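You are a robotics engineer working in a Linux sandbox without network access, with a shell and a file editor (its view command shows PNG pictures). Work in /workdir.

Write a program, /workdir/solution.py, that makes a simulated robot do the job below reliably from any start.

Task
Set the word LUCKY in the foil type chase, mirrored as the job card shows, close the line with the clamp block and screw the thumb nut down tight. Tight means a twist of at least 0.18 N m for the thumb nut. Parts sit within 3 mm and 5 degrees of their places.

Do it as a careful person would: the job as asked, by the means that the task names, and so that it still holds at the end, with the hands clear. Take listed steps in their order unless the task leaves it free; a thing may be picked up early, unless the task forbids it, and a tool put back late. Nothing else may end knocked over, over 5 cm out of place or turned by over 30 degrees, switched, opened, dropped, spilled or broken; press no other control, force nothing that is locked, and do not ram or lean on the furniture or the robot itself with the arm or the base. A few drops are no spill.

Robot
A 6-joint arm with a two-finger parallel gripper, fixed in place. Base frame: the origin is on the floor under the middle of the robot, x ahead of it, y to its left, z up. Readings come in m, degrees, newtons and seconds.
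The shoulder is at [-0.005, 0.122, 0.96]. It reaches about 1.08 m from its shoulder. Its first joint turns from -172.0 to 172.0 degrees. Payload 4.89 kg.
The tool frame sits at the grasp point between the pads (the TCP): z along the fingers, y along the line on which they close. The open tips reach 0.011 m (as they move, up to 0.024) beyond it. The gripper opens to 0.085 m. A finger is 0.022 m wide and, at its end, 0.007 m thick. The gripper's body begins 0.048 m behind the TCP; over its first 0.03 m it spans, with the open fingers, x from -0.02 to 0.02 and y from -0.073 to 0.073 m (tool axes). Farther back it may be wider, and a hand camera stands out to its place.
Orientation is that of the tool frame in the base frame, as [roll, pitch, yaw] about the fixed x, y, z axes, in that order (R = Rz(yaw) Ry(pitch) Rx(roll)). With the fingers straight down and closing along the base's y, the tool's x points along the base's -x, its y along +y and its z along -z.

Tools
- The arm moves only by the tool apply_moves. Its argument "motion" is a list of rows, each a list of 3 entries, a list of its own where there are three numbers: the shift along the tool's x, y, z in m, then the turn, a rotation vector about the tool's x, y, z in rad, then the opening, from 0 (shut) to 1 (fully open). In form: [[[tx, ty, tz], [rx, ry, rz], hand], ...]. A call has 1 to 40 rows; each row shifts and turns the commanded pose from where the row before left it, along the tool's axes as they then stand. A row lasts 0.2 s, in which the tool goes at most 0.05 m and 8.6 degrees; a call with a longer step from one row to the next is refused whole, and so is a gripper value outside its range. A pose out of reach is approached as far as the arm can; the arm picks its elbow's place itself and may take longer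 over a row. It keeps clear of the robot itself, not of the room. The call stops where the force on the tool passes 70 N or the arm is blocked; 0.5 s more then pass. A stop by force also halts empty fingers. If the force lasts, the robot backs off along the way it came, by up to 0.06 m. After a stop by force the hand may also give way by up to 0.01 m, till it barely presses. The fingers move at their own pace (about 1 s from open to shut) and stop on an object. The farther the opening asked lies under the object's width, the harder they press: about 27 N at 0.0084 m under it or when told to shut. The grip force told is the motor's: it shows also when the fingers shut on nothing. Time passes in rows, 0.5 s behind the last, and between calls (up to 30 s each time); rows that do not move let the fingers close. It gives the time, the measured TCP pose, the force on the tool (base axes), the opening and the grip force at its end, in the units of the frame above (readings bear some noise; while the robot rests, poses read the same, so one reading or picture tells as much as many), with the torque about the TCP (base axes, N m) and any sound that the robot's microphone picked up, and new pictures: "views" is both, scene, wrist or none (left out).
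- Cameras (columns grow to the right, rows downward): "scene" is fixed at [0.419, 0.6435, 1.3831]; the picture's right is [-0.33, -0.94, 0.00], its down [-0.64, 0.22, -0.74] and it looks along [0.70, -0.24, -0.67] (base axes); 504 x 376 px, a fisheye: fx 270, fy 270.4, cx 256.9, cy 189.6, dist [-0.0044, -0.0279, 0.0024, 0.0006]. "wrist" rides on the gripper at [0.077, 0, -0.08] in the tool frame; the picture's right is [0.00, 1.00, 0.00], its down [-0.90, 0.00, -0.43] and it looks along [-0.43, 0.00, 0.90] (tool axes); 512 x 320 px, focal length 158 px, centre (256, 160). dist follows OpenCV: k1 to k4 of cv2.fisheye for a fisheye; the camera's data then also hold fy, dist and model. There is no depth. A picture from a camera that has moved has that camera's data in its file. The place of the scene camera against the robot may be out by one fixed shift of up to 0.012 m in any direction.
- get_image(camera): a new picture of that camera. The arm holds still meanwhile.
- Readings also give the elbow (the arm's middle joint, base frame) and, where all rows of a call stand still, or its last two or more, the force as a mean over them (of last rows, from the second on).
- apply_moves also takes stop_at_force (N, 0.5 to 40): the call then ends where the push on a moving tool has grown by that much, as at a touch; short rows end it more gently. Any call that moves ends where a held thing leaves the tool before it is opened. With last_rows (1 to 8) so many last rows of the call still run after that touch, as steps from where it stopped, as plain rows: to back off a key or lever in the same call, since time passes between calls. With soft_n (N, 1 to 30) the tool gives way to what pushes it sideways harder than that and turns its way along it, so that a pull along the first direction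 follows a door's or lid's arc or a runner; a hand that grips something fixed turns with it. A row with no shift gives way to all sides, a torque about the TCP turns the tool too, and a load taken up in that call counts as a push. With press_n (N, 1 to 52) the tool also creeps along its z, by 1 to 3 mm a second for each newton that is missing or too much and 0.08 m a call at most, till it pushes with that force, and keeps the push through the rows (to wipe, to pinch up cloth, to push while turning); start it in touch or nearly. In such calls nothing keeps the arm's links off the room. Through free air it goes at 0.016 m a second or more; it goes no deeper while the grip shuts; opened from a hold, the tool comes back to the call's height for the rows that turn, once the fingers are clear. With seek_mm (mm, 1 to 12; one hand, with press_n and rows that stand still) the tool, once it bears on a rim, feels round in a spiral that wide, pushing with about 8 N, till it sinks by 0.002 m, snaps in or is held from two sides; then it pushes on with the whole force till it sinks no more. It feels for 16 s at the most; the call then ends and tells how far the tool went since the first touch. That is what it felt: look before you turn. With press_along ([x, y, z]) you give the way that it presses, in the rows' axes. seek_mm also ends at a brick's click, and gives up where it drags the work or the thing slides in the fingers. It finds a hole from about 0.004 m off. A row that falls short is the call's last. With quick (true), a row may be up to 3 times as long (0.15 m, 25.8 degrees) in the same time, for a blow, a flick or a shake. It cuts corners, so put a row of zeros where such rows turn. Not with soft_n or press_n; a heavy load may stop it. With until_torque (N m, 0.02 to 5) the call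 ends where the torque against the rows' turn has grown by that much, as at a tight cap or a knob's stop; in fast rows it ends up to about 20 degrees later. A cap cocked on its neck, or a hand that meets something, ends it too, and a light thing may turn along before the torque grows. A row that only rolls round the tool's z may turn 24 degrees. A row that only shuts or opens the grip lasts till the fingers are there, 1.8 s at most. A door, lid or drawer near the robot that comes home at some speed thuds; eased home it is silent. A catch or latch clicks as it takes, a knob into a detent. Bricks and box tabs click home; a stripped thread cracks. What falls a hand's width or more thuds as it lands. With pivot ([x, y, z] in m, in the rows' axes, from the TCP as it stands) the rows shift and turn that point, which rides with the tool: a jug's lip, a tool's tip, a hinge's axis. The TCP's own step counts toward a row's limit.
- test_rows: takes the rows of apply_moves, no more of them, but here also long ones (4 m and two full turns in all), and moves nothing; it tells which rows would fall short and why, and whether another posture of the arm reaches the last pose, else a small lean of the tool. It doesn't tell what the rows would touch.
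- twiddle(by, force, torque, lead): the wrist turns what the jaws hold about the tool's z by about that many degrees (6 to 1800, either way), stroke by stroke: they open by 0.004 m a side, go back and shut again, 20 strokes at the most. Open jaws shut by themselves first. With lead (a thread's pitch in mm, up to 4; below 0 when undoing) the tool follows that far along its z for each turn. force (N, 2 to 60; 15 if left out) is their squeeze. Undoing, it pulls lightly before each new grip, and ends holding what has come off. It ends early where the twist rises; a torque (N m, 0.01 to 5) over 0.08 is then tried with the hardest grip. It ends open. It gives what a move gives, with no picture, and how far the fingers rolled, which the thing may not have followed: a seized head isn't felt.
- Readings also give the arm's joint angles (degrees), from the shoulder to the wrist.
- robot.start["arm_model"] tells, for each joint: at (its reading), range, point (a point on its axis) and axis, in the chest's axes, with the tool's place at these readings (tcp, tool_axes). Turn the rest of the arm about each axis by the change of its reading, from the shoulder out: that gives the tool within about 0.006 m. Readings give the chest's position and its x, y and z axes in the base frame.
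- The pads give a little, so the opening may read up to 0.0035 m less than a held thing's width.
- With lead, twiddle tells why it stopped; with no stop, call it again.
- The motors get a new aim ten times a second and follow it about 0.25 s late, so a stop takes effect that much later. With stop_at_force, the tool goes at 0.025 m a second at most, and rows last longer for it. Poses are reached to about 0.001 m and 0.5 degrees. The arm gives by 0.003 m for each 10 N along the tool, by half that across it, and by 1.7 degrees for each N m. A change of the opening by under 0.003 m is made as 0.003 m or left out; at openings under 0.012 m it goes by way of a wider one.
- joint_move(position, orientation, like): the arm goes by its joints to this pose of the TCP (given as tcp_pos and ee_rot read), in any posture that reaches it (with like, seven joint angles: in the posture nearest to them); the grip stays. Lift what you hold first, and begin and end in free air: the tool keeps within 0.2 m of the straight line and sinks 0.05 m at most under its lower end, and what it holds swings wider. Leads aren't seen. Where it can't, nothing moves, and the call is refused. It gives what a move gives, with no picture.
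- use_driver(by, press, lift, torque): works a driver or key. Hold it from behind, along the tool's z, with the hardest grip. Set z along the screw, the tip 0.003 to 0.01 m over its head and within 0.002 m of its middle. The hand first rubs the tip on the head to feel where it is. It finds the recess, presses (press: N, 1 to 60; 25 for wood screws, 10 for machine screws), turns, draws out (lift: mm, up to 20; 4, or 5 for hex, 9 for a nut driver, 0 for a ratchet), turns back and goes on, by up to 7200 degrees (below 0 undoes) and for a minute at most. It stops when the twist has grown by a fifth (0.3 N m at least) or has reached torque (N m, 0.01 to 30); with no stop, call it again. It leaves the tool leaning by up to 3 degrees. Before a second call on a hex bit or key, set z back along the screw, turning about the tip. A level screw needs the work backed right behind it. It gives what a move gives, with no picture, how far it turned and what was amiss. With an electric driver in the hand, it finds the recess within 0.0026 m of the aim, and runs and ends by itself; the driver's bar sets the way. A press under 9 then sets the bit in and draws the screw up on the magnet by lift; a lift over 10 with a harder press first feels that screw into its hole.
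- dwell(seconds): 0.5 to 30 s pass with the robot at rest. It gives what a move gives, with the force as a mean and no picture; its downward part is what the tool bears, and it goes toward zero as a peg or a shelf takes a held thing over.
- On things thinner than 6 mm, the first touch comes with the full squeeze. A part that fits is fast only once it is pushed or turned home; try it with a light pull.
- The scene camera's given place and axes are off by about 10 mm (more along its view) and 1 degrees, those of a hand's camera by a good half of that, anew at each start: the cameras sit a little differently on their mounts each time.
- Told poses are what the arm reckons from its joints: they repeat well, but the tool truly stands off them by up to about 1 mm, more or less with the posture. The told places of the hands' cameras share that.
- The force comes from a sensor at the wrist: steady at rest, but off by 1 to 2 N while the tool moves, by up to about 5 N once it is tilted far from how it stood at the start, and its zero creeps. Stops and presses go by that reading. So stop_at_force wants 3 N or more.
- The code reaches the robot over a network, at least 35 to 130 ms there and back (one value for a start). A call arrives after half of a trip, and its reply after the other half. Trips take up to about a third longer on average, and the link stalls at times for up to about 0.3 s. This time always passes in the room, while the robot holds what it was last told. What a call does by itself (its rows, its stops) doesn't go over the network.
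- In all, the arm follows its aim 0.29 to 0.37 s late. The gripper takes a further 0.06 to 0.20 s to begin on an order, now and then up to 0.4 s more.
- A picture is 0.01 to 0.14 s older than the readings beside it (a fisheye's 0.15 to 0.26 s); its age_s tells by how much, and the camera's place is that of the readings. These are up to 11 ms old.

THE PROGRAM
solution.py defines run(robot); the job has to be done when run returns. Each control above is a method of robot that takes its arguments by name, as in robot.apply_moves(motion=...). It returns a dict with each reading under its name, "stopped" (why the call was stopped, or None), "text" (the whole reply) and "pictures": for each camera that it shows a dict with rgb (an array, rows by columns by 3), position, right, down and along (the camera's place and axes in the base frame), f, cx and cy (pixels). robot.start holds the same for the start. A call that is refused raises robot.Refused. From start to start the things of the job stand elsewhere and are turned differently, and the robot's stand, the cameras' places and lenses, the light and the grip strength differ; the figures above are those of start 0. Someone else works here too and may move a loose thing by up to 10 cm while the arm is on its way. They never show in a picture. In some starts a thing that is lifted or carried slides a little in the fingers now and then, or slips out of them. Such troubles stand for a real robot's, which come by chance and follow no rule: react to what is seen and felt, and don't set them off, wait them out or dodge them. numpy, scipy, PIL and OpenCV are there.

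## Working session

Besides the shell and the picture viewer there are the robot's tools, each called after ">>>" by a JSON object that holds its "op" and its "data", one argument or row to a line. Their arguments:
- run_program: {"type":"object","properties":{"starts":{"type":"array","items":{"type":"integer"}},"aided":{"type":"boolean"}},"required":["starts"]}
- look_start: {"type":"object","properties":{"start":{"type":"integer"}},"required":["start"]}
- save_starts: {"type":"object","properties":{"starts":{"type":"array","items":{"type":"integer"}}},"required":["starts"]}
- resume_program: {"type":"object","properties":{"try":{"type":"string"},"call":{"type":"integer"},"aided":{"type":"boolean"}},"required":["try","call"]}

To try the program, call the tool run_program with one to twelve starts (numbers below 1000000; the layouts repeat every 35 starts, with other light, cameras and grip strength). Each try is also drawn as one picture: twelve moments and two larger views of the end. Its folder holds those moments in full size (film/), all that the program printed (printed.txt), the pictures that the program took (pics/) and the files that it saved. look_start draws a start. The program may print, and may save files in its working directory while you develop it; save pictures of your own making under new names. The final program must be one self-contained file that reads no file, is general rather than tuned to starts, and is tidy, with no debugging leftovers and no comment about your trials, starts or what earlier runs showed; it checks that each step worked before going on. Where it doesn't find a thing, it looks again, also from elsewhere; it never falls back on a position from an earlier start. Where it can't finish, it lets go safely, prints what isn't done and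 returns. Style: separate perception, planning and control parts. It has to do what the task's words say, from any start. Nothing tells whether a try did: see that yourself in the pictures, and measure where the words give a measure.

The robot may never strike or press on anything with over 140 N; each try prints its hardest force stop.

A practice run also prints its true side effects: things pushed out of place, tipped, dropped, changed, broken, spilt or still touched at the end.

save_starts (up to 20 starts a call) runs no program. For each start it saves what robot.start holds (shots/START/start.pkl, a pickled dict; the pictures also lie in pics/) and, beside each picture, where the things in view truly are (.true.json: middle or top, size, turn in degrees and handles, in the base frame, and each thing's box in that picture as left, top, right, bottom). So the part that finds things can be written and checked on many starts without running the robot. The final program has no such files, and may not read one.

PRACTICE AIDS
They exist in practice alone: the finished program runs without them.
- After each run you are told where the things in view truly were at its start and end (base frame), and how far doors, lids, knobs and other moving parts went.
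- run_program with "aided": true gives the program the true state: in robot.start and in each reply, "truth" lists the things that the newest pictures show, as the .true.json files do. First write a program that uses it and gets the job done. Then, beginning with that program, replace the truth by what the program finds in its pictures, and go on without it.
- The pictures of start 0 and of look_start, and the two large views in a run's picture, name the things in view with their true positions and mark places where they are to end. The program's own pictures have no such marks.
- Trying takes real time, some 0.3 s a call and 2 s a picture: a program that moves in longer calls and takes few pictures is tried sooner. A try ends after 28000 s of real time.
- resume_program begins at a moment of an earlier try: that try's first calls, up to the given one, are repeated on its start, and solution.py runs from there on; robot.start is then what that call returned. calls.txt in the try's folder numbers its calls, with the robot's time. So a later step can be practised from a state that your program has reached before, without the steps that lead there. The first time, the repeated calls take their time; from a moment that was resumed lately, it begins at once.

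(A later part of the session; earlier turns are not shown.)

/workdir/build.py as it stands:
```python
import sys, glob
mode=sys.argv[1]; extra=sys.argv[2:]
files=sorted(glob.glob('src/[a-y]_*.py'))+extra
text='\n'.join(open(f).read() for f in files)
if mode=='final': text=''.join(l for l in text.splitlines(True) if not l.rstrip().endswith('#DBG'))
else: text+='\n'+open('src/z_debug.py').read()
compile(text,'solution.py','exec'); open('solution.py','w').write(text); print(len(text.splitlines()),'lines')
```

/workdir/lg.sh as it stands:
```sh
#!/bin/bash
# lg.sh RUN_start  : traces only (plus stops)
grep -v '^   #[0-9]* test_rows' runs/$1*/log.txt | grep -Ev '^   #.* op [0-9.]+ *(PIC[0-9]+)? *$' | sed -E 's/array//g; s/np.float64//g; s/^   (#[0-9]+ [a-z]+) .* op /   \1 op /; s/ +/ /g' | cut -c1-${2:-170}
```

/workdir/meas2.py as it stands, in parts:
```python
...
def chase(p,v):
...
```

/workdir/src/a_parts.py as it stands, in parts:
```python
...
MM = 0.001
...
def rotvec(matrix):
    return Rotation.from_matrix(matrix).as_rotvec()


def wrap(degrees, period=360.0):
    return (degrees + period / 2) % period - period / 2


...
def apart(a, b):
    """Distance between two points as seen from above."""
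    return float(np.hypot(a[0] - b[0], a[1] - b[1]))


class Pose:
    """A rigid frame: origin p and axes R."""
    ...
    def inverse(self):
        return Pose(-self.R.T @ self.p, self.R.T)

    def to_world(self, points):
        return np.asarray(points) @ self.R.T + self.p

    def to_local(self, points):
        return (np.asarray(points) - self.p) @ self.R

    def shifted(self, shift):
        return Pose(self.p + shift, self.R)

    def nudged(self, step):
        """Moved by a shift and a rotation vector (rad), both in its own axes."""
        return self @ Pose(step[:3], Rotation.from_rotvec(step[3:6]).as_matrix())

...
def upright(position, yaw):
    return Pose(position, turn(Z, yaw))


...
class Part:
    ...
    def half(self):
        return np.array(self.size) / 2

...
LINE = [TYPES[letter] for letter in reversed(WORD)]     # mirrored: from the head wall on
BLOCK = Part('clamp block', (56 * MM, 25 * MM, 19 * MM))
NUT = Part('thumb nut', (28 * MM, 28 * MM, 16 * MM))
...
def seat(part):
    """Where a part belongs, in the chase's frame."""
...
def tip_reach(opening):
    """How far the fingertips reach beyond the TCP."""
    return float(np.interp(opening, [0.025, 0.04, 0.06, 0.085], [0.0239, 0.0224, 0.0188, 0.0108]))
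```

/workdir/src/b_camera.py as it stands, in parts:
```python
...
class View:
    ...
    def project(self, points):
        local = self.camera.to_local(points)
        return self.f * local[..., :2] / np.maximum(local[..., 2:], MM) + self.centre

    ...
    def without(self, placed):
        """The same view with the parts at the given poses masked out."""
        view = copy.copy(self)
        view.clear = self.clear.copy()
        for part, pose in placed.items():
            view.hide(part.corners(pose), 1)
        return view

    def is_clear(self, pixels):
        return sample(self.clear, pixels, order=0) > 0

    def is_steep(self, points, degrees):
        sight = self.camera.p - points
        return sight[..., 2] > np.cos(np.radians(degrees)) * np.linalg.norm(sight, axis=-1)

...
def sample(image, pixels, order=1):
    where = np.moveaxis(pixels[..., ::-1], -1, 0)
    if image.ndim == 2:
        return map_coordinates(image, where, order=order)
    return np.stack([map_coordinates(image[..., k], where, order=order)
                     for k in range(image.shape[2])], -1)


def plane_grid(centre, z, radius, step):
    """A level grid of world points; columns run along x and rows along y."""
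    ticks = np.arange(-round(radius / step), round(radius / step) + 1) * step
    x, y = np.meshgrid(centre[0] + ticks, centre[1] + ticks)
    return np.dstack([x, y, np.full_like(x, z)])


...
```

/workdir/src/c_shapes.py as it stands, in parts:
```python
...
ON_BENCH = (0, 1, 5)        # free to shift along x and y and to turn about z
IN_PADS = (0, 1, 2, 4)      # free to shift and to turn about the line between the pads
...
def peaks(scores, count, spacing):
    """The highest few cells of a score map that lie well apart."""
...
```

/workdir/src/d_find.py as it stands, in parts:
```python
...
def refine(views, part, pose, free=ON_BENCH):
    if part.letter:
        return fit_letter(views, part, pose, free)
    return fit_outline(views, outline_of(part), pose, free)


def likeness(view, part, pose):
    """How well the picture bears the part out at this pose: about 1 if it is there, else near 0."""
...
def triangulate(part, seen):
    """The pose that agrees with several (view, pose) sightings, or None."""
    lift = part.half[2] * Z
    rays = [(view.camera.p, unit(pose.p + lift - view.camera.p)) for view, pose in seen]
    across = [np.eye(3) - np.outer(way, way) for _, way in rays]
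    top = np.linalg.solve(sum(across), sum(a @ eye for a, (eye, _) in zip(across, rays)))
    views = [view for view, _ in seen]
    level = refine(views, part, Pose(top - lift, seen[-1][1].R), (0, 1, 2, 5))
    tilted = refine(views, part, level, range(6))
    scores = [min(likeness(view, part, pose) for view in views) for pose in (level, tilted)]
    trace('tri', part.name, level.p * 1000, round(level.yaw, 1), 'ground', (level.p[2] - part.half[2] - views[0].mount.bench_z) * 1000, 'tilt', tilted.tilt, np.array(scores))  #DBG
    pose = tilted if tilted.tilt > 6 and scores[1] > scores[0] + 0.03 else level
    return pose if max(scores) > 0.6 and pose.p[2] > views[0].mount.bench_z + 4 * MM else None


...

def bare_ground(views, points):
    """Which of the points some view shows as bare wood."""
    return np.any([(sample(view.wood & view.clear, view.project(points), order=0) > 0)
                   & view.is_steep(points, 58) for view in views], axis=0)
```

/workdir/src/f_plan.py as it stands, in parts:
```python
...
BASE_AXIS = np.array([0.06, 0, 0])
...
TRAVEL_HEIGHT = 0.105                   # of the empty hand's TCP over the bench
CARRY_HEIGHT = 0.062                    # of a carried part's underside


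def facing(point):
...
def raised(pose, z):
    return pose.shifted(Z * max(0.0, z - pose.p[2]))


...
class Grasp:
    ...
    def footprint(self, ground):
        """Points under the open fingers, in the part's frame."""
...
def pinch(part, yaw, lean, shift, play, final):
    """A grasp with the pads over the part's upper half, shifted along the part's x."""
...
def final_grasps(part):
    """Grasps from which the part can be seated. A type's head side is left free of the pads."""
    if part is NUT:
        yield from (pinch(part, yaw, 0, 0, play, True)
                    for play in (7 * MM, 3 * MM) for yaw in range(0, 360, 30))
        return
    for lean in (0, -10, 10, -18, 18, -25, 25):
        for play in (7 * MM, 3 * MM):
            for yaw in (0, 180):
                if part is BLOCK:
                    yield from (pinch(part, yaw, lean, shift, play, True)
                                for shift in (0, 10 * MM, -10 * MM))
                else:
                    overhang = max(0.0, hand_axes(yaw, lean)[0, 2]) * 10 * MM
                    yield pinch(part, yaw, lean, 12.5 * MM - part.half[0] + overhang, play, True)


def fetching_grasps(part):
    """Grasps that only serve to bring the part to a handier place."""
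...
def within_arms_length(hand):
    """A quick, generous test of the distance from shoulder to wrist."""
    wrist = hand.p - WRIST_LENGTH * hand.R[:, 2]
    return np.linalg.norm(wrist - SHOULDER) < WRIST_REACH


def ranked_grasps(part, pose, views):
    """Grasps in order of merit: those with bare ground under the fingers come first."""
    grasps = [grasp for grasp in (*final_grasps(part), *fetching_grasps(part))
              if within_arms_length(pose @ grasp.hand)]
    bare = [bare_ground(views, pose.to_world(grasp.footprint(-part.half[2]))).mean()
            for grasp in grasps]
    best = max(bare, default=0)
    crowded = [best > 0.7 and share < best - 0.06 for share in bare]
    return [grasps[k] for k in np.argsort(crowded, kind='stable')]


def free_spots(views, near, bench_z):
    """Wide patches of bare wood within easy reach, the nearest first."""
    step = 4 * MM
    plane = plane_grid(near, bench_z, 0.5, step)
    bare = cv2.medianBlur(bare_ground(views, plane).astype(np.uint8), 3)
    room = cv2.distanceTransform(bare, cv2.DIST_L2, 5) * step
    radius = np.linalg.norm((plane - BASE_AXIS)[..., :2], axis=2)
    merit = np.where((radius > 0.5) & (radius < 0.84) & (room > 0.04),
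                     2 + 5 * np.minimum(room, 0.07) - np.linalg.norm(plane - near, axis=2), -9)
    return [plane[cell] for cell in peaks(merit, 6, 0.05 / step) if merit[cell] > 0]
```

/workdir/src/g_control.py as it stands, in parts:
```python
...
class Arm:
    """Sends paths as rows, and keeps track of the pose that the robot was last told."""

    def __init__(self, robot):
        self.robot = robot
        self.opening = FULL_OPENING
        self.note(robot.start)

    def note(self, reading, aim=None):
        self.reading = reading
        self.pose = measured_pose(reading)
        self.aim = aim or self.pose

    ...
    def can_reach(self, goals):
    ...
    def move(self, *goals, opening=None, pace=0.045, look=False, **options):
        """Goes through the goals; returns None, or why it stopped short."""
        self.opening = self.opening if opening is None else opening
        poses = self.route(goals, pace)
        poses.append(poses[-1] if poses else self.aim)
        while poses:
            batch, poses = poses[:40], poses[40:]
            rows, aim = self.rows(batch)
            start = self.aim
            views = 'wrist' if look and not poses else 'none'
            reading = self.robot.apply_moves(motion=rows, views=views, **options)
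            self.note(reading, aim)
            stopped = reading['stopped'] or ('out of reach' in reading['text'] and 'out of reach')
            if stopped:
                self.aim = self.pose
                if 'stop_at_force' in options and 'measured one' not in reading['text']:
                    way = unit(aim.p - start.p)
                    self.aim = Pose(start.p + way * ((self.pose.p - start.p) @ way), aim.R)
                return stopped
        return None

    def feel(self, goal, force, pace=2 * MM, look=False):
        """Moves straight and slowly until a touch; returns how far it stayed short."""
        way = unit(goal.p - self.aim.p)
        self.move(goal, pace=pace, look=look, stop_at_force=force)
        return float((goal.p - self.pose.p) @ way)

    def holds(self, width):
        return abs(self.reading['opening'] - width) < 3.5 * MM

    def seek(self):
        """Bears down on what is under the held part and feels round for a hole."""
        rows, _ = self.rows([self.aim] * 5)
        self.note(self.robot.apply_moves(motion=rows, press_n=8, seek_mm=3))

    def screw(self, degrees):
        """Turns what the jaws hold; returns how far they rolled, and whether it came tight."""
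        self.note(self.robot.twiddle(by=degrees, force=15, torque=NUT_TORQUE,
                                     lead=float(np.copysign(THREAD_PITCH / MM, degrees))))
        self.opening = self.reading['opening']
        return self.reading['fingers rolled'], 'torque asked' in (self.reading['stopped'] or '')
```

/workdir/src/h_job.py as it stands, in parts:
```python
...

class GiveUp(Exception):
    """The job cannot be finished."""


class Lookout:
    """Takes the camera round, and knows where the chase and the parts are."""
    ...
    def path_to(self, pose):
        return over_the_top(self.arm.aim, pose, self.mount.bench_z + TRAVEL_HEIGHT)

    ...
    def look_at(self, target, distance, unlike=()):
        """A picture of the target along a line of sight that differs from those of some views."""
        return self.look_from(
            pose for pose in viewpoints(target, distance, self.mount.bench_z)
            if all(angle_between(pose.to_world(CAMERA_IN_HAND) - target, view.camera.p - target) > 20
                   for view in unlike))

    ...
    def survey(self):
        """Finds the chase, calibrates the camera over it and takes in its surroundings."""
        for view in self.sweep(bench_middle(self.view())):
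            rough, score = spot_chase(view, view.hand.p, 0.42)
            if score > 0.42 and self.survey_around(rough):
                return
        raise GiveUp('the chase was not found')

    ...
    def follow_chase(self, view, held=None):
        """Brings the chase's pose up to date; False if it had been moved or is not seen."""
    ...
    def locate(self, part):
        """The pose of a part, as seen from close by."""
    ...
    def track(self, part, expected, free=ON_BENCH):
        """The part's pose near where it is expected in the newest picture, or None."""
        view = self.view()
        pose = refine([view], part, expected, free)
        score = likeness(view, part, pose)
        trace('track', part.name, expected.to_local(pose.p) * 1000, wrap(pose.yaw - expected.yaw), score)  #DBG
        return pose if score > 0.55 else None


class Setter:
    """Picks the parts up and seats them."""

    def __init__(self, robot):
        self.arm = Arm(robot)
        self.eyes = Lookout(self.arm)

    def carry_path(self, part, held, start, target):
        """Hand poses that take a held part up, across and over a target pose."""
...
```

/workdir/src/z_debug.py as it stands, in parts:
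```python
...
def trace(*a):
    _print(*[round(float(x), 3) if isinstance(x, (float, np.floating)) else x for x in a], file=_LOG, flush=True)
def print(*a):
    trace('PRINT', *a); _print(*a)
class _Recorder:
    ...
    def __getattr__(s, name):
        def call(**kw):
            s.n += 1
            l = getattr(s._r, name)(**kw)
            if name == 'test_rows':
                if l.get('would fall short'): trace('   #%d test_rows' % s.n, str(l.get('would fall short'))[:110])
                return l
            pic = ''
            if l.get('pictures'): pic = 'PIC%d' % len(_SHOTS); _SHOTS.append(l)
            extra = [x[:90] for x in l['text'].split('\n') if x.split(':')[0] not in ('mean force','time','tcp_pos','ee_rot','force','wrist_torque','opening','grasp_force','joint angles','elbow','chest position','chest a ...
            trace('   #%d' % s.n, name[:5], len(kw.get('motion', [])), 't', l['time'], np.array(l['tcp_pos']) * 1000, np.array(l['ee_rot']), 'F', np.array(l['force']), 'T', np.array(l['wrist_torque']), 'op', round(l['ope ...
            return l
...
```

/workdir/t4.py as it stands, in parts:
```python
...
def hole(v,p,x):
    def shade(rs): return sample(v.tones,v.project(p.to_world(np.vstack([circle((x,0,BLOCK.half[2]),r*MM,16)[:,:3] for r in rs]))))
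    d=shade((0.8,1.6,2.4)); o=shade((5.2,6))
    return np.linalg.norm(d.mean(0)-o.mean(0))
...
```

```bash
cd /workdir && grep -h -o -E "stopped[ :][^;]{0,110}" runs/*/log.txt runs/*/printed.txt 2>/dev/null | sed -E 's/[0-9.]+/N/g' | sort | uniq -c | sort -rn | head -20; grep -l -i -E "left the|slip" runs/*/*.txt | head; grep -E "^   #" runs/014_start0/log.txt | grep -v test_rows | awk '{print}' | sed -n 10,40p | cut -c1-200
```

```text
     23 stopped in row N: it sank and bears again, or is held from two sides
     12 stopped in row N: the force on the tool changed by as much as was asked
     11 stopped in row N: the force on the tool changed by as much 
     10 stopped in row N: the force on the tool changed by as much a
      4 stopped: the jaws are shut, and hold nothing']
      4 stopped in row N: the held thing left the tool
      3 stopped: the twist at the wrist rose to the torque asked for']
      1 stopped: the twist at the wrist rose to the torque asked for
      1 stopped in row N: it sank and bears again, or is held from t
runs/006_start1/log.txt
runs/008_start1/log.txt
   #20 apply 11 t 36.8 [856.8 152.3 952.8] [ 179.9    9.9 -115.7] F [ 0.1 -0.9 -0.1] T [0.11 0.   0.01] op 85.1 PIC10
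   #23 apply 5 t 39.3 [846.7 131.  936.4] [-179.8    0.  -117.3] F [0.4 0.3 0.1] T [-0.05  0.07  0.  ] op 39.6 PIC11
   #24 apply 2 t 40.4 [846.9 131.1 929.6] [-179.7    0.  -117.3] F [ 0.1 -0.1  0.8] T [-0.01  0.02  0.  ] op 39.6 
   #25 apply 13 t 43.8 [847.5 130.7 896.5] [-179.7    0.  -117.3] F [-0.4 -0.2 -0.5] T [ 0.02 -0.06  0.  ] op 39.6 PIC12
   #26 apply 1 t 45.1 [847.4 130.7 896.6] [-179.8    0.  -117.3] F [-0.5  0.6 -0.2] T [-0.07 -0.04 -0.01] op 25.3 
   #27 apply 10 t 47.9 [738.7  64.3 947.4] [ 180.     0.1 -135.1] F [-0.2 -0.1 -0.6] T [-0.01 -0.03  0.  ] op 25.3 PIC13
   #28 apply 3 t 49.3 [738.   65.7 933.7] [ 180.     0.1 -135.1] F [-0.3 -0.2 -1.2] T [ 0.   -0.03  0.01] op 25.3 
   #29 apply 19 t 53.8 [738.1  65.4 902.4] [ 180.     0.1 -135.1] F [-0.4  0.2  0.1] T [-0.03 -0.05 -0.01] op 25.3 
   #30 apply 2 t 54.9 [738.   65.6 903.4] [ 180.     0.1 -135.1] F [-0.4  0.4 -0.6] T [-0.07 -0.05 -0.01] op 25.3 
   #31 apply 10 t 57.1 [740.8  68.3 903.1] [ 180.     0.1 -135.1] F [ 0.  -0.1 -1. ] T [-0.07  0.09  0.01] op 25.3 
   #32 apply 1 t 58.2 [741.   68.3 903.7] [ 180.     0.1 -135.1] F [ 0.3  0.2 -0.2] T [-0.04  0.04  0.  ] op 35.6 
   #33 apply 4 t 59.7 [740.9  68.2 948.6] [ 180.     0.1 -135.1] F [0.  0.2 0. ] T [-0.05 -0.01  0.01] op 35.6 PIC14
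   #35 apply 9 t 64.1 [969.7 206.5 953.6] [-180.    15.  -167.3] F [ 0.4 -0.2  0.1] T [0.   0.07 0.01] op 35.6 PIC15
   #37 apply 10 t 67.4 [952.  198.  955.4] [-179.9   30.  -122.4] F [ 0.2 -0.6 -0.3] T [0.07 0.01 0.01] op 35.6 PIC16
   #40 apply 6 t 70.3 [953.5 197.7 937.2] [-179.8   10.1 -117.6] F [-0.7  0.4  0.3] T [-0.08 -0.09 -0.02] op 38.7 PIC17
   #42 apply 9 t 73.1 [941.7 200.2 982.8] [ 179.9   15.  -167.2] F [-0.4  0.5  0.2] T [-0.09 -0.04 -0.03] op 38.7 PIC18
   #44 apply 3 t 75.7 [940.9 212.7 954. ] [ 179.9   15.  -166.7] F [-0.5 -0.8  0.5] T [ 0.08 -0.04  0.01] op 38.7 PIC19
   #46 apply 11 t 79.4 [933.7 229.7 952.2] [-179.9   10.1 -111.6] F [-1.1 -0.4  0.3] T [ 0.04 -0.14 -0.03] op 38.7 PIC20
   #49 apply 6 t 82.0 [925.2 208.  936.1] [-179.9    0.3 -118.7] F [-0.3 -0.2 -0.7] T [ 0.03 -0.05  0.  ] op 38.7 PIC21
   #50 apply 2 t 83.1 [925.3 208.1 928.9] [-179.9    0.3 -118.7] F [-0.1  0.   0.2] T [-0.03 -0.01  0.01] op 38.7 
   #51 apply 12 t 86.1 [925.7 207.8 903.1] [ 180.     0.3 -118.7] F [-0.1  0.8  0.6] T [-0.14  0.02 -0.02] op 38.7 PIC22
   #52 apply 1 t 87.1 [925.8 207.9 903.1] [-179.9    0.3 -118.7] F [-0.2  0.6  0.1] T [-0.11 -0.01 -0.01] op 38.7 
   #53 apply 4 t 88.6 [925.  208.3 948.3] [-179.9    0.3 -118.7] F [-0.2  0.4 -0.8] T [-0.07 -0.04 -0.01] op 38.7 PIC23
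   #55 apply 10 t 91.4 [911.5 205.8 982.1] [ 179.7   15.3 -166.4] F [-0.1 -0.1  0. ] T [-0.02 -0.01  0.  ] op 38.7 PIC24
   #57 apply 3 t 94.0 [940.3 212.3 953.5] [ 179.7   15.3 -166.3] F [-0.3 -0.6  0.4] T [ 0.05 -0.02  0.02] op 38.7 PIC25
   #59 apply 11 t 97.7 [934.4 229.7 951.8] [-179.7   10.4 -111.1] F [ 0.1 -0.6  0.6] T [0.05 0.02 0.01] op 38.7 PIC26
   #62 apply 28 t 104.9 [925.  207.7 935.6] [179.9  -0.6  61.7] F [ 0.3  0.4 -0.6] T [-0.06  0.03  0.  ] op 38.7 PIC27
   #63 apply 2 t 106.0 [926.4 208.  928.8] [179.9  -0.6  61.8] F [-0.5 -0.2  0.5] T [ 0.02 -0.09  0.01] op 38.7 
   #64 apply 13 t 109.2 [926.3 207.6 902.8] [180.   -0.6  61.7] F [-0.4  0.2  1. ] T [-0.06 -0.04  0.03] op 38.7 PIC28
   #65 apply 1 t 110.2 [926.3 207.8 902.9] [179.9  -0.6  61.8] F [-0.3  0.4  0.3] T [-0.05 -0.04  0.02] op 38.7 
   #66 apply 4 t 111.7 [926.4 207.6 947.8] [179.9  -0.6  61.8] F [-0.6  0.2 -0.5] T [-0.04 -0.07 -0.01] op 38.7 PIC29
```

```bash
cd /workdir && ./lg.sh 014_start0 200 | sed -n 10,50p; grep -h -B2 -A2 "held thing left" runs/00[68]*/log.txt | cut -c1-260 | head -12
```

```text
settle [(([693.46, 19.84, 848.95]), 44.91, 0.71), (([693.26, 19.66, 848.95]), -135.09, 1.06)]
sightings letter Y [(([847.49, 133.66, 872.45]), -117, 1.07), (([843.73, 270.08, 860.45]), -118, 0.63), (([903.28, 98.36, 860.45]), -70, 0.54)]
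close letter Y [847.2 133.13 872.45] -117.096 1.077
close letter Y [847.69 132.88 872.45] -117.141 1.08
tri letter Y [847.78 133.22 871.62] -117.1 ground 11.165 tilt 5.149 [1.07 1.08]
plan letter Y True [ 1.5 0. 24.6] 0.0 0.0 0.039 [0.74 0.07 0.88]
track letter Y [-0.02 0.28 0. ] 0.027 1.06
track letter Y [0.17 0.03 0. ] -0.081 1.051
inhand letter Y [0.02 1.39 0. ] 0.0 [-0. 1.34 -0.03] [ 0. 0.01 -0. ] [1.05 1.05]
follow [-0.04 0.44 0. ] 0.136 0.711
err [-0.01 0.09 0.29]
lower letter Y 0 0 short 0.965 err [0.08 0.36 0.96] -0.144 T [ 0.06 0.01 -0.01]
push 5.082
follow [ 0.42 -0.3 0. ] -0.055 0.722
seated letter Y [0.09 0.22 0. ] -0.464 1.066
sightings letter K [(([954.17, 203.4 , 872.45]), -117, 1.0), (([839.07, 258.34, 872.45]), 80, 0.36), (([855.95, 134.26, 860.45]), -134, 0.26)]
close letter K [955.03 203.78 872.45] -117.458 1.052
close letter K [954.88 202.48 872.45] -117.626 1.012
tri letter K [955.95 203.94 870.68] -117.6 ground 10.222 tilt 1.867 [1.03 1.04]
plan letter K True [ 6.15 0. 26.15] 0.0 10.0 0.039 [0.73 0.05 0.88]
track letter K [3.66 8.02 0. ] -6.341 -1.09
sightings letter K [(([925.52, 209.8 , 872.45]), -119, 1.05), (([941.52, 149.5 , 860.45]), -79, 0.33), (([839.34, 258.85, 872.45]), 81, 0.32)]
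close letter K [925.27 209.91 872.45] -119.087 1.055
close letter K [925.92 209.35 872.45] -118.476 1.051
tri letter K [926.15 210.02 870.92] -118.7 ground 10.468 tilt 1.436 [1.04 1.04]
plan letter K True [ 2. 0. 24.6] 0.0 0.0 0.039 [0.73 0.05 0.88]
track letter K [-0.07 0.04 0. ] -0.139 1.018
track letter K [0.18 0.32 0. ] 0.215 1.07
sightings letter K [(([925.36, 209.63, 872.45]), -118, 1.04), (([839.07, 258.64, 872.45]), 81, 0.34), (([866.11, 310.39, 886.45]), 158, 0.22)]
close letter K [925.38 209.9 872.45] -118.68 1.065
close letter K [925.86 209.52 872.45] -118.662 1.05
tri letter K [926.01 209.99 871.39] -118.6 ground 10.936 tilt 0.0 [1.05 1.05]
plan letter K True [ 2. 0. 24.6] -180.0 0.0 0.039 [0.73 0.05 0.88]
track letter K [-0.6 0.41 0. ] 0.248 1.016
track letter K [-0.14 -0.15 0. ] -0.314 1.035
sightings letter K [(([925.21, 209.85, 872.45]), -118, 1.05), (([839. , 258.89, 872.45]), 82, 0.32), (([927.41, 271.54, 860.45]), -13, 0.21)]
close letter K [925.44 209.72 872.45] -119.153 1.057
close letter K [925.85 209.14 872.45] -118.513 1.051
tri letter K [926.1 209.75 871.22] -118.8 ground 10.771 tilt 1.254 [1.04 1.04]
plan letter K True [ 2. 0. 24.6] 0.0 0.0 0.031 [0.73 0.05 0.88]
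track letter K [-0. -0.13 0. ] -0.445 1.032
down t 80.8 pos [788.5 188.8 897.2] err [-5.73  7.04  1.  ] [ 0.  -0.4  0.7] F [-0.5, -0.1, -0.5] T [0.03, -0.08, -0.01] op 0.0448 0.0 
close t 83.2 pos [788.9 188.8 897.4] err [-5.33  7.04  1.2 ] [ 0.  -0.4  0.4] F [-0.1, 0.0, 2.2] T [0.01, 0.01, 0.0] op 0.0252 32.0 
lift t 84.3 pos [787.9 188.9 931.6] err [-6.33  7.14  0.4 ] [ 0.  -0.4  0.4] F [0.5, -0.4, -0.5] T [0.06, 0.05, -0.02] op 0.0 14.4 stopped in row 2: the held thing left the tool; the commande
      ['stopped in row 2: the held thing left the tool; the commanded pose is now the measured one']
carry t 86.3 pos [686.3  30.4 931.1] err [-7.32  7.68 -1.1 ] [-0.1 -0.2  0.2] F [0.6, 0.3, -0.6] T [-0.03, 0.1, 0.0] op 0.0 25.4 
hover t 87.4 pos [686.6  30.4 915.1] err [-7.02  7.68 -1.1 ] [-0.1 -0.2  0.2] F [-0.1, -0.1, 0.4] T [0.02, -0.02, -0.01] op 0.0 25.5 
--
down t 43.5 pos [913.7 229.6 895.5] err [-0.15  0.25 -0.29] [0.07 0.1  0.18] F [-0.4, -0.5, 0.4] T [0.06, -0.08, 0.0] op 0.0456 0.1 
close t 45.4 pos [913.  229.8 896. ] err [-0.85  0.45  0.21] [0.07 0.1  0.18] F [0.0, -0.6, 0.2] T [0.03, -0.05, 0.0] op 0.0252 31.8 
lift t 46.7 pos [913.4 229.8 925.5] err [-0.52  0.5  -0.29] [0.07 0.1  0.18] F [-0.6, -0.7, -0.5] T [0.11, -0.1, -0.02] op 0.0 14.4 stopped in row 2: the held thing left the tool; the commande
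      ['stopped in row 2: the held thing left the tool; the commanded pose is now the measured one']
carry t 49.2 pos [707.3  35.7 931.7] err [-0.19 -0.01 -0.07] [ 0.01 -0.18 -0.09] F [0.4, 0.2, -0.2] T [-0.02, 0.07, -0.01] op 0.0 23.8 
```

```bash
cd /workdir && cp -r src src_v1 && python - <<'E'
import re
def sub(f,a,b,n=1):
    t=open(f).read(); assert t.count(a)>=1,(f,a); open(f,'w').write(t.replace(a,b) if n==0 else t.replace(a,b,n))

# ---- perception
sub('src/d_find.py','''    level = refine(views, part, Pose(top - lift, seen[-1][1].R), (0, 1, 2, 5))
''','''    level = refine(views, part, Pose(top - lift, seen[-1][1].R), (0, 1, 2, 5))
    clearance = level.p[2] - part.half[2] - views[0].mount.bench_z
    if abs(clearance) < 3 * MM:
        level = refine(views, part, level.shifted(-clearance * Z))
''')
sub('src/d_find.py',"'ground', (level.p[2] - part.half[2] - views[0].mount.bench_z) * 1000","'ground', clearance * 1000")
sub('src/d_find.py','''def bare_ground(views, points):
    """Which of the points some view shows as bare wood."""
    return np.any([(sample(view.wood & view.clear, view.project(points), order=0) > 0)
                   & view.is_steep(points, 58) for view in views], axis=0)
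''','''def bare_ground(views, points):
    """Which of the points some view shows as bare wood, and which are in sight at all."""
    seen = [view.is_clear(view.project(points)) & view.is_steep(points, 58) for view in views]
    wood = [sample(view.wood, view.project(points), order=0) > 0 for view in views]
    return np.any(np.logical_and(seen, wood), axis=0), np.any(seen, axis=0)
''')

# ---- planning
t=open('src/f_plan.py').read()
t=t[:t.index('def ranked_grasps')]+'''def ranked_grasps(part, pose, views):
    """Grasps in order of merit: those with bare bench under the fingers come first."""
    def clutter(grasp):
        bare, seen = bare_ground(views, pose.to_world(grasp.footprint(-part.half[2])))
        return np.mean(seen & ~bare)

    grasps = [grasp for grasp in (*final_grasps(part), *fetching_grasps(part))
              if within_arms_length(pose @ grasp.hand)]
    if pose.p[2] - part.half[2] > views[0].mount.bench_z + 3 * MM:
        return grasps
    views = [view.without({part: pose}) for view in views]
    shares = np.array([clutter(grasp) for grasp in grasps])
    return [grasps[k] for k in np.argsort(shares > shares.min(initial=1) + 0.1, kind='stable')]


def is_ruled_out(hand, opening, blocked):
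    """Whether the fingers would come down where they have met something before."""
    tips = tip_reach(opening) * Z
    return any(abs(hand.R[:, 1] @ other.R[:, 1]) > 0.95 and opening > other_opening - MM
               and apart(hand.to_world(tips), other.to_world(tips)) < 8 * MM
               for other, other_opening in blocked)


def free_spots(views, near, bench_z):
    """Wide patches of bare wood within easy reach, the nearest first."""
    step = 4 * MM
    plane = plane_grid(near, bench_z, 0.5, step)
    bare = cv2.medianBlur(bare_ground(views, plane)[0].astype(np.uint8), 3)
    room = cv2.distanceTransform(bare, cv2.DIST_L2, 5) * step
    radius = np.linalg.norm((plane - BASE_AXIS)[..., :2], axis=2)
    merit = np.where((radius > 0.5) & (radius < 0.84) & (room > 0.04),
                     2 + 5 * np.minimum(room, 0.07) - np.linalg.norm(plane - near, axis=2), -9)
    return [plane[cell] for cell in peaks(merit, 6, 0.05 / step) if merit[cell] > 0]


def carry_path(part, held, start, target, bench_z):
    """Hand poses that take a held part up and across until it hangs over a target pose."""
    z = max(bench_z + CARRY_HEIGHT + part.half[2], target.p[2] + 0.015)
    return [raised(start, z) @ held.inverse(),
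            Pose((*target.p[:2], z), target.R) @ held.inverse()]
'''
t=t.replace('(7 * MM, 3 * MM)','PLAYS')
t=t.replace("CARRY_HEIGHT = 0.062                    # of a carried part's underside\n","CARRY_HEIGHT = 0.062                    # of a carried part's underside\nPLAYS = (6 * MM, 2.5 * MM)              # between each open pad and the part\n")
t=t.replace('''        yield from (pinch(part, yaw, 0, 0, play, True)
                    for play in PLAYS for yaw in range(0, 360, 30))''','''        yield from (pinch(part, yaw, 0, 0, play, True) for play in PLAYS for yaw in range(0, 360, 30))''')
open('src/f_plan.py','w').write(t)

# ---- control
sub('src/g_control.py','''                return stopped
        return None
''','''                return stopped
        drift = self.aim.inverse() @ self.pose
        self.aim = self.aim.nudged(0.5 * np.append(drift.p, rotvec(drift.R)))
        return None
''')
sub('src/g_control.py','''    """Sends paths as rows, and keeps track of the pose that the robot was last told."""''',
'''    """Sends paths as rows. Its aim is the commanded pose, reckoned from rows and readings."""''')
sub('src/g_control.py','''        """Bears down on what is under the held part and feels round for a hole."""
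        rows, _ = self.rows([self.aim] * 5)
        self.note(self.robot.apply_moves(motion=rows, press_n=8, seek_mm=3))
''','''        """Bears down on what is under the held part and feels round for a hole."""
        rows, _ = self.rows([self.aim] * 5)
        down = self.aim.R.T @ -Z
        self.note(self.robot.apply_moves(motion=rows, press_n=8, seek_mm=3,
                                         press_along=down.round(3).tolist()))
''')

# ---- job
t=open('src/h_job.py').read()
t=t[:t.index('class Setter:')]+'''    def see_in_place(self, part):
        """Whether the newest picture shows the part in its place in the chase."""
        view, place = self.view(), self.chase @ seat(part)
        pose = refine([view], part, place)
        trace('seated', part.name, place.to_local(pose.p) * 1000, wrap(pose.yaw - place.yaw), likeness(view, part, pose))  #DBG
        return likeness(view, part, pose) > 0.45 and self.is_in_place(part, pose)

    def is_in_place(self, part, pose):
        error = (self.chase @ seat(part)).inverse() @ pose
        return np.linalg.norm(error.p) < 2.2 * MM and (part is NUT or abs(error.yaw) < 3.5)

    def confirm(self, part):
        """Looks, if need be from several sides, whether the part is in its place."""
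        views = []
        for _ in range(3):
            if (self.follow_chase(self.view(), {part: self.chase @ seat(part)})
                    and self.see_in_place(part)):
                return True
            views += filter(None, [self.look_at((self.chase @ seat(part)).p, 0.18, views)])
        return False


@dataclass
class Load:
    """A part in the hand: its pose in the tool's frame and its width between the pads."""
    part: Part
    pose: Pose
    width: float

    def hand_at(self, target):
        return target @ self.pose.inverse()


class Setter:
    """Picks the parts up and seats them."""

    def __init__(self, robot):
        self.arm = Arm(robot)
        self.eyes = Lookout(self.arm)
        self.load = None
        self.pads_middle = 0.0      # along the tool's y, as the camera sees it

    def can_deliver(self, load, start, target, lead=()):
        path = carry_path(load.part, load.pose, start, target, self.eyes.mount.bench_z)
        return self.arm.can_reach([*lead, *path, load.hand_at(target)])

    def resting_places(self, part, pose):
        eyes = self.eyes
        spots = free_spots(eyes.overviews + eyes.close_views, (pose.p + eyes.chase.p) / 2,
                           eyes.mount.bench_z)
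        return [upright(spot + part.half[2] * Z, pose.yaw) for spot in spots]

    def plan(self, part, pose, blocked):
        """The best grasp with which the arm can both reach the part and take it on."""
        eyes = self.eyes
        elsewhere = self.resting_places(part, pose)
        for grasp in ranked_grasps(part, pose, eyes.close_views):
            hand, load = pose @ grasp.hand, Load(part, grasp.hand.inverse(), grasp.width)
            fetch = eyes.path_to(hand.shifted(0.04 * pose.R[:, 2])) + [hand]
            targets = [eyes.chase @ seat(part)] if grasp.final else elsewhere
            if (not is_ruled_out(hand, grasp.opening, blocked) and self.arm.can_reach(fetch)
                    and any(self.can_deliver(load, pose, target, fetch) for target in targets)):
                trace('plan', part.name, grasp.final, grasp.hand.p * 1000, wrap(grasp.hand.yaw + 180), 180 - grasp.hand.tilt, grasp.opening)  #DBG
                return grasp
        raise GiveUp(f'the {part.name} cannot be reached')

    def withdraw(self, opening, way=Z):
        self.arm.move(opening=opening)
        self.load = None
        self.arm.move(self.arm.aim.shifted(0.045 * way), pace=0.015, look=True)

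    def let_go(self):
        self.withdraw(max(self.load.width + 2 * PLAYS[0], self.arm.opening))

    def pick(self, part, pose, grasp, blocked):
        """Takes hold of the part; False if it has moved or the fingers meet something."""
        arm, up = self.arm, pose.R[:, 2]
        free = (0, 1) if part is NUT else ON_BENCH
        above = (pose @ grasp.hand).shifted(0.04 * up)
        if arm.move(*self.eyes.path_to(above), opening=grasp.opening, look=True):
            blocked.append((pose @ grasp.hand, grasp.opening))
            return False
        pose = self.eyes.track(part, pose, free)
        if pose is None:
            return False
        hand = pose @ grasp.hand @ Pose(-self.pads_middle * Y)
        arm.move(hand.shifted(0.033 * up))
        short = arm.feel(hand, 6, pace=3 * MM, look=True)
        trace('pick', short * 1000)  #DBG
        seen = self.eyes.track(part, pose, free)
        if seen and apart(seen.p, pose.p) < 3 * MM:
            if short < 2 * MM:
                arm.move(opening=0)
                if arm.holds(grasp.width):
                    middle = arm.pose.to_local(pose.p) * (1, 0, 1) + self.pads_middle * Y
                    self.load = Load(part, Pose(middle, grasp.hand.R.T), grasp.width)
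                    return True
            blocked.append((hand, grasp.opening))
        self.withdraw(grasp.opening, up)
        return False

    def still_holds(self):
        """False once the load has slipped out; it is then sought under the hand."""
        if self.load:
            self.eyes.last_place[self.load.part] = (self.arm.pose @ self.load.pose).p
            if not self.arm.holds(self.load.width):
                trace('SLIPPED', self.load.part.name, self.arm.pose.p * 1000)  #DBG
                self.let_go()
        return self.load is not None

    def carry(self, target):
        """Takes the load over a target pose; False if it slipped out on the way."""
        arm, load = self.arm, self.load
        path = carry_path(load.part, load.pose, arm.aim @ load.pose, target, self.eyes.mount.bench_z)
        arm.move(*path, pace=0.025, look=True)
        return self.still_holds()

    def put_aside(self):
        """Sets the load down on a bare patch of the bench."""
        arm, load = self.arm, self.load
        for target in self.resting_places(load.part, arm.aim @ load.pose):
            if not self.can_deliver(load, arm.aim @ load.pose, target):
                continue
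            if not self.carry(target):
                return
            short = arm.feel(load.hand_at(target).shifted(-4 * MM * Z), 5, pace=3 * MM)
            trace('aside', target.p * 1000, short * 1000)  #DBG
            if not self.still_holds():
                return
            if short < 12 * MM:
                break
        else:
            arm.feel(arm.aim.shifted(-0.1 * Z), 5, pace=3 * MM)
        self.let_go()

    def sight_in(self):
        """Measures the load and the chase in one picture; False if either is in doubt."""
        view, part = self.eyes.view(), self.load.part
        expected = view.hand @ self.load.pose
        steady = refine([view], part, expected, ON_BENCH if part is BLOCK else (0, 1))
        slid = refine([view], part, steady, IN_PADS)
        scores = [likeness(view, part, pose) for pose in (steady, slid)]
        trace('inhand', part.name, (view.hand.to_local(steady.p) - self.load.pose.p) * 1000, wrap(steady.yaw - expected.yaw), (view.hand.to_local(slid.p) - self.load.pose.p) * 1000, np.degrees(rotvec(view.hand.R.T @ slid.R @ self.load.pose.R.T)), np.array(scores))  #DBG
        pose = slid if scores[1] > scores[0] + 0.06 else steady
        if max(scores) < 0.5:
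            return False
        self.load.pose = view.hand.inverse() @ pose
        self.pads_middle = float(np.clip(self.load.pose.p[1], -2 * MM, 2 * MM))
        return self.eyes.follow_chase(view, {part: pose})

    def lower(self):
        """Lowers the load into the chase, a type a little clear of the line; False if it fails."""
        arm, eyes, load = self.arm, self.eyes, self.load
        place = seat(load.part).shifted(SETTING_GAP * X if load.part.letter else 0)
        for dx, dy in ((0, 0), (0, 0), (0, 0.7), (0, -0.7), (-1.2, 0), (1.2, 0)):
            if not self.carry(eyes.chase @ place):
                return False
            if not self.sight_in():
                continue
            hand = load.hand_at(eyes.chase @ place.shifted((dx * MM, dy * MM, 0)))
            arm.move(hand.shifted(0.032 * Z), pace=0.01)
            if not self.still_holds():
                return False
            arm.feel(hand.shifted(-3 * MM * Z), 5)
            touch = arm.pose.p[2] - hand.p[2]
            trace('lower', load.part.name, dx, dy, 'err', eyes.chase.R.T @ (arm.pose.p - hand.p) * 1000, wrap(arm.pose.yaw - hand.yaw), 'T', eyes.chase.R.T @ arm.reading['wrist_torque'])  #DBG
            if load.part is NUT and arm.holds(load.width):
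                arm.seek()
                trace('seek', eyes.chase.R.T @ (arm.pose.p - hand.p) * 1000)  #DBG
            if not self.still_holds():
                return False
            height = arm.pose.p[2] - hand.p[2]
            if 2 * MM < height > touch - 3 * MM if load.part is NUT else height < 7 * MM:
                return True
        return False

    def push_home(self):
        """Slides the load toward the head of the line until it meets it."""
        arm, way = self.arm, -self.eyes.chase.R[:, 0]
        arm.move(arm.aim.shifted(1.2 * MM * Z))
        reach = SETTING_GAP + 5 * MM if self.load.part.letter else 2 * MM
        short = arm.feel(arm.aim.shifted(reach * way), 4, pace=MM)
        trace('push', (reach - short) * 1000, self.eyes.chase.R.T @ arm.reading['force'])  #DBG

    def tighten(self):
        """Screws the held nut down; True if it came tight."""
        total = 0  #DBG
        for _ in range(4):
            rolled, tight = self.arm.screw(720)
            total += rolled  #DBG
            trace('screw', total, tight, self.arm.pose.p * 1000)  #DBG
            if tight:
                return True
        return False

    def install(self, part):
        """Finds, picks up and seats a part, and tries again until it is seen in its place."""
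        eyes, blocked = self.eyes, []
        for _ in range(ATTEMPTS):
            pose = eyes.locate(part)
            if part is not NUT and eyes.is_in_place(part, pose):
                return
            grasp = self.plan(part, pose, blocked)
            if not self.pick(part, pose, grasp, blocked):
                continue
            if not (grasp.final and self.lower()):
                if self.load:
                    self.put_aside()
                continue
            if part is NUT:
                fast = self.tighten()
            else:
                self.push_home()
                fast = True
            self.let_go()
            if fast and eyes.confirm(part):
                return
        raise GiveUp(f'the {part.name} could not be seated')

    def stand_clear(self):
        if self.load and self.still_holds():
            self.put_aside()
        lift = raised(self.arm.aim, self.eyes.mount.bench_z + 0.16)
        if self.arm.can_reach([lift]):
            self.arm.move(lift)


def run(robot):
    setter = Setter(robot)
    steps = [*LINE, BLOCK, NUT]
    try:
        setter.eyes.survey()
        for part in steps:
            setter.install(part)
            setter.eyes.seated.append(part)
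        print('Done: the word is set, the line closed and the nut tight.')
    except (GiveUp, robot.Refused) as reason:
        left = ', '.join(part.name for part in steps if part not in setter.eyes.seated)
        print(f'Not done: {left} ({reason}).')
    setter.stand_clear()
'''
t=t.replace("        return pose if score > 0.55 else None\n\n\n    def see_in_place","        return pose if score > 0.55 else None\n\n    def see_in_place")
t=t.replace('''class GiveUp(Exception):''','''ATTEMPTS = 16               # for each part
SETTING_GAP = 5 * MM        # a type is lowered this far clear of the line, then slid up to it


class GiveUp(Exception):''')
open('src/h_job.py','w').write(t)
E
sed -i "s/ and 'as much as was asked' not in x and 'picture' not in x\]/ and 'picture' not in x]/; s/extra = \[x\[:90\] for/extra = [('FSTOP' if 'as much as was asked' in x else x[:90]) for/" src/z_debug.py
sed -i "s/| grep -Ev '^   #.\* op \[0-9.\]+ \*(PIC\[0-9\]+)? \*\$'/| grep -Ev '^   #.* op [0-9.]+ *(PIC[0-9]+)? *(FSTOP)? *\$'/" lg.sh; cat lg.sh
python build.py dev
```

```text
#!/bin/bash
# lg.sh RUN_start  : traces only (plus stops)
grep -v '^   #[0-9]* test_rows' runs/$1*/log.txt | grep -Ev '^   #.* op [0-9.]+ *(PIC[0-9]+)? *(FSTOP)? *$' | sed -E 's/array//g; s/np.float64//g; s/^   (#[0-9]+ [a-z]+) .* op /   \1 op /; s/ +/ /g' | cut -c1-${2:-170}
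1444 lines
```

>>> {"op": "run_program", "data": {
  "starts": [0,5,25,33],
  "aided": true
}}

```text
start 0: the program ran to its end; ended at 397 s after 139 calls; force stops 0; side effects: none; picture: runs/016_start0/film.png
truly, at the start (base frame, m): letter y type middle [0.848, 0.135, 0.872], turned -117.0 degrees; letter k type middle [0.956, 0.206, 0.872], turned -117.0 degrees; letter c type middle [0.899, 0.235, 0.872], turned -117.0 degrees; letter u type middle [0.791, 0.164, 0.872], turned -117.0 degrees; letter l type middle [0.905, 0.106, 0.872], turned -117.0 degrees; clamp block middle [0.551, -0.078, 0.859], turned -79.0 degrees; thumb nut middle [0.511, -0.155, 0.858], turned -180.0 degrees
truly, at the end (base frame, m): letter y type middle [0.743, 0.071, 0.878], turned -135.0 degrees; letter k type middle [0.728, 0.056, 0.878], turned -135.0 degrees; letter c type middle [0.714, 0.042, 0.878], turned -135.0 degrees; letter u type middle [0.7, 0.028, 0.878], turned -135.0 degrees; letter l type middle [0.686, 0.016, 0.878], turned -135.0 degrees; clamp block middle [0.66, -0.011, 0.875], turned -136.0 degrees; thumb nut middle [0.651, -0.02, 0.893], turned -36.0 degrees; type chase middle [0.693, 0.021, 0.87], turned -135.0 degrees; job card middle [0.713, -0.133, 0.875], turned -140.0 degrees; star bow middle [0.912, -0.092, 0.862], turned 45.0 degrees; type board middle [0.873, 0.185, 0.855], turned -117.0 degrees; gift box middle [0.792, -0.297, 0.878], turned -135.0 degrees; letter t type middle [0.93, 0.156, 0.872], turned -117.0 degrees; letter v type middle [0.842, 0.264, 0.872], turned -117.0 degrees; star bow middle [0.976, -0.156, 0.862], turned 45.0 degrees; gift box lid middle [0.693, -0.396, 0.86], turned -135.0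 degrees
truly, parts that move: jewel case lid turns from 0 (shut) to 98 (open) degrees: -0 at the start, -0 to -0 on the way, -0 at the end; ring case lid turns from 0 (shut) to 98 (open) degrees: -0 at the start, -0 to -0 on the way, -0 at the end; ribbon winder reel table turns from 0 (shut) to 360 (open) degrees: 0 at the start, 0 to 0 on the way, 0 at the end
Done: the word is set, the line closed and the nut tight.

start 5: the program ran to its end; ended at 461 s after 177 calls; force stops 0; side effects: none; picture: runs/016_start5/film.png
truly, at the start (base frame, m): letter y type middle [0.569, -0.485, 0.872], turned 172.0 degrees; letter k type middle [0.671, -0.564, 0.872], turned 172.0 degrees; letter c type middle [0.68, -0.501, 0.872], turned 172.0 degrees; letter u type middle [0.578, -0.422, 0.872], turned 172.0 degrees; letter l type middle [0.56, -0.549, 0.872], turned 172.0 degrees; clamp block middle [0.068, -0.411, 0.859], turned 128.0 degrees; thumb nut middle [0.202, -0.477, 0.858], turned -140.0 degrees; job card middle [0.253, -0.605, 0.875], turned -177.0 degrees; type chase middle [0.355, -0.475, 0.87], turned 180.0 degrees
truly, at the end (base frame, m): letter y type middle [0.426, -0.475, 0.878], turned 180.0 degrees; letter k type middle [0.405, -0.475, 0.878], turned 180.0 degrees; letter c type middle [0.385, -0.475, 0.878], turned 180.0 degrees; letter u type middle [0.365, -0.474, 0.878], turned 180.0 degrees; letter l type middle [0.347, -0.475, 0.878], turned 180.0 degrees; clamp block middle [0.31, -0.475, 0.875], turned 180.0 degrees; thumb nut middle [0.297, -0.475, 0.893], turned -50.0 degrees; type chase middle [0.355, -0.475, 0.87], turned 180.0 degrees; job card middle [0.253, -0.605, 0.875], turned -177.0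 degrees; star bow middle [0.43, -0.71, 0.862], turned 0.0 degrees; gift box middle [0.2, -0.77, 0.878], turned 180.0 degrees; letter t type middle [0.616, -0.556, 0.872], turned 172.0 degrees; type board middle [0.624, -0.493, 0.855], turned 172.0 degrees; star bow middle [0.43, -0.8, 0.862], turned 0.0 degrees; gift box lid middle [0.06, -0.77, 0.86], turned 180.0 degrees; letter v type middle [0.689, -0.437, 0.872], turned 172.0 degrees
truly, parts that move: jewel case lid turns from 0 (shut) to 98 (open) degrees: -0 at the start, -0 to -0 on the way, -0 at the end; ring case lid turns from 0 (shut) to 98 (open) degrees: -0 at the start, -0 to -0 on the way, -0 at the end
Done: the word is set, the line closed and the nut tight.

start 25: the program ran to its end; ended at 392 s after 224 calls; force stops 0; side effects: none; picture: runs/016_start25/film.png
truly, at the start (base frame, m): letter y type middle [0.496, 0.463, 0.872], turned -1.0 degrees; letter k type middle [0.384, 0.529, 0.872], turned -1.0 degrees; letter c type middle [0.384, 0.465, 0.872], turned -1.0 degrees; letter u type middle [0.495, 0.399, 0.872], turned -1.0 degrees; letter l type middle [0.496, 0.527, 0.872], turned -1.0 degrees; clamp block middle [0.978, 0.544, 0.859], turned -122.0 degrees; thumb nut middle [0.697, 0.339, 0.858], turned 74.0 degrees; letter v type middle [0.383, 0.401, 0.872], turned -1.0 degrees; type board middle [0.44, 0.464, 0.855], turned -1.0 degrees; letter t type middle [0.44, 0.528, 0.872], turned -1.0 degrees; favour tin lid middle [0.29, 0.72, 0.894], turned 0.0 degrees
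truly, at the end (base frame, m): letter y type middle [0.624, 0.425, 0.878], turned 0.0 degrees; letter k type middle [0.646, 0.425, 0.878], turned 0.0 degrees; letter c type middle [0.449, 0.458, 0.869], turned 153.0 degrees; letter u type middle [0.495, 0.399, 0.872], turned -1.0 degrees; letter l type middle [0.496, 0.527, 0.872], turned -1.0 degrees; clamp block middle [0.978, 0.544, 0.859], turned -122.0 degrees; thumb nut middle [0.697, 0.339, 0.858], turned 74.0 degrees
truly, parts that move: jewel case lid turns from 0 (shut) to 98 (open) degrees: -0 at the start, -0 to -0 on the way, -0 at the end; ring case lid turns from 0 (shut) to 98 (open) degrees: -0 at the start, -0 to -0 on the way, -0 at the end
Not done: letter C, letter U, letter L, clamp block, thumb nut (the letter C was not found).

start 33: the program ran to its end; ended at 384 s after 227 calls; force stops 0; side effects: none; picture: runs/016_start33/film.png
truly, at the start (base frame, m): letter y type middle [0.572, 0.101, 0.872], turned -67.0 degrees; letter k type middle [0.586, 0.229, 0.872], turned -67.0 degrees; letter c type middle [0.528, 0.203, 0.872], turned -67.0 degrees; letter u type middle [0.513, 0.075, 0.872], turned -67.0 degrees; letter l type middle [0.631, 0.126, 0.872], turned -67.0 degrees; clamp block middle [0.79, -0.183, 0.859], turned 113.0 degrees; thumb nut middle [0.855, -0.233, 0.858], turned 132.0 degrees; type chase middle [0.721, -0.05, 0.87], turned -45.0 degrees; type board middle [0.55, 0.152, 0.855], turned -67.0 degrees; letter t type middle [0.609, 0.177, 0.872], turned -67.0 degrees; job card middle [0.844, 0.004, 0.875], turned -47.0 degrees; letter v type middle [0.469, 0.178, 0.872], turned -67.0 degrees
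truly, at the end (base frame, m): letter y type middle [0.676, -0.003, 0.879], turned -45.0 degrees; letter k type middle [0.586, 0.229, 0.872], turned -67.0 degrees; letter c type middle [0.528, 0.203, 0.872], turned -67.0 degrees; letter u type middle [0.513, 0.075, 0.872], turned -67.0 degrees; letter l type middle [0.631, 0.126, 0.872], turned -67.0 degrees; clamp block middle [0.79, -0.183, 0.859], turned 113.0 degrees; thumb nut middle [0.855, -0.233, 0.858], turned 132.0 degrees; job card middle [0.846, 0.005, 0.875], turned -47.0 degrees; star bow middle [0.834, 0.17, 0.862], turned 135.0 degrees; type chase middle [0.721, -0.05, 0.87], turned -45.0 degrees; star bow middle [0.898, 0.233, 0.862], turned 135.0 degrees; letter t type middle [0.609, 0.177, 0.872], turned -67.0 degrees; jewel case lid middle [0.771, 0.318, 0.889], turned to -0.0 degrees (shut 0.0, open 98.0); jewel case middle [0.771, 0.318, 0.864], turned -45.0 degrees; gift box middle [1.039, 0.049, 0.878], turned -45.0 degrees; type board middle [0.55, 0.152, 0.855], turned -67.0 degrees
truly, parts that move: jewel case lid turns from 0 (shut) to 98 (open) degrees: -0 at the start, -0 to -0 on the way, -0 at the end
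Not done: letter Y, letter K, letter C, letter U, letter L, clamp block, thumb nut (the letter Y could not be seated).
```

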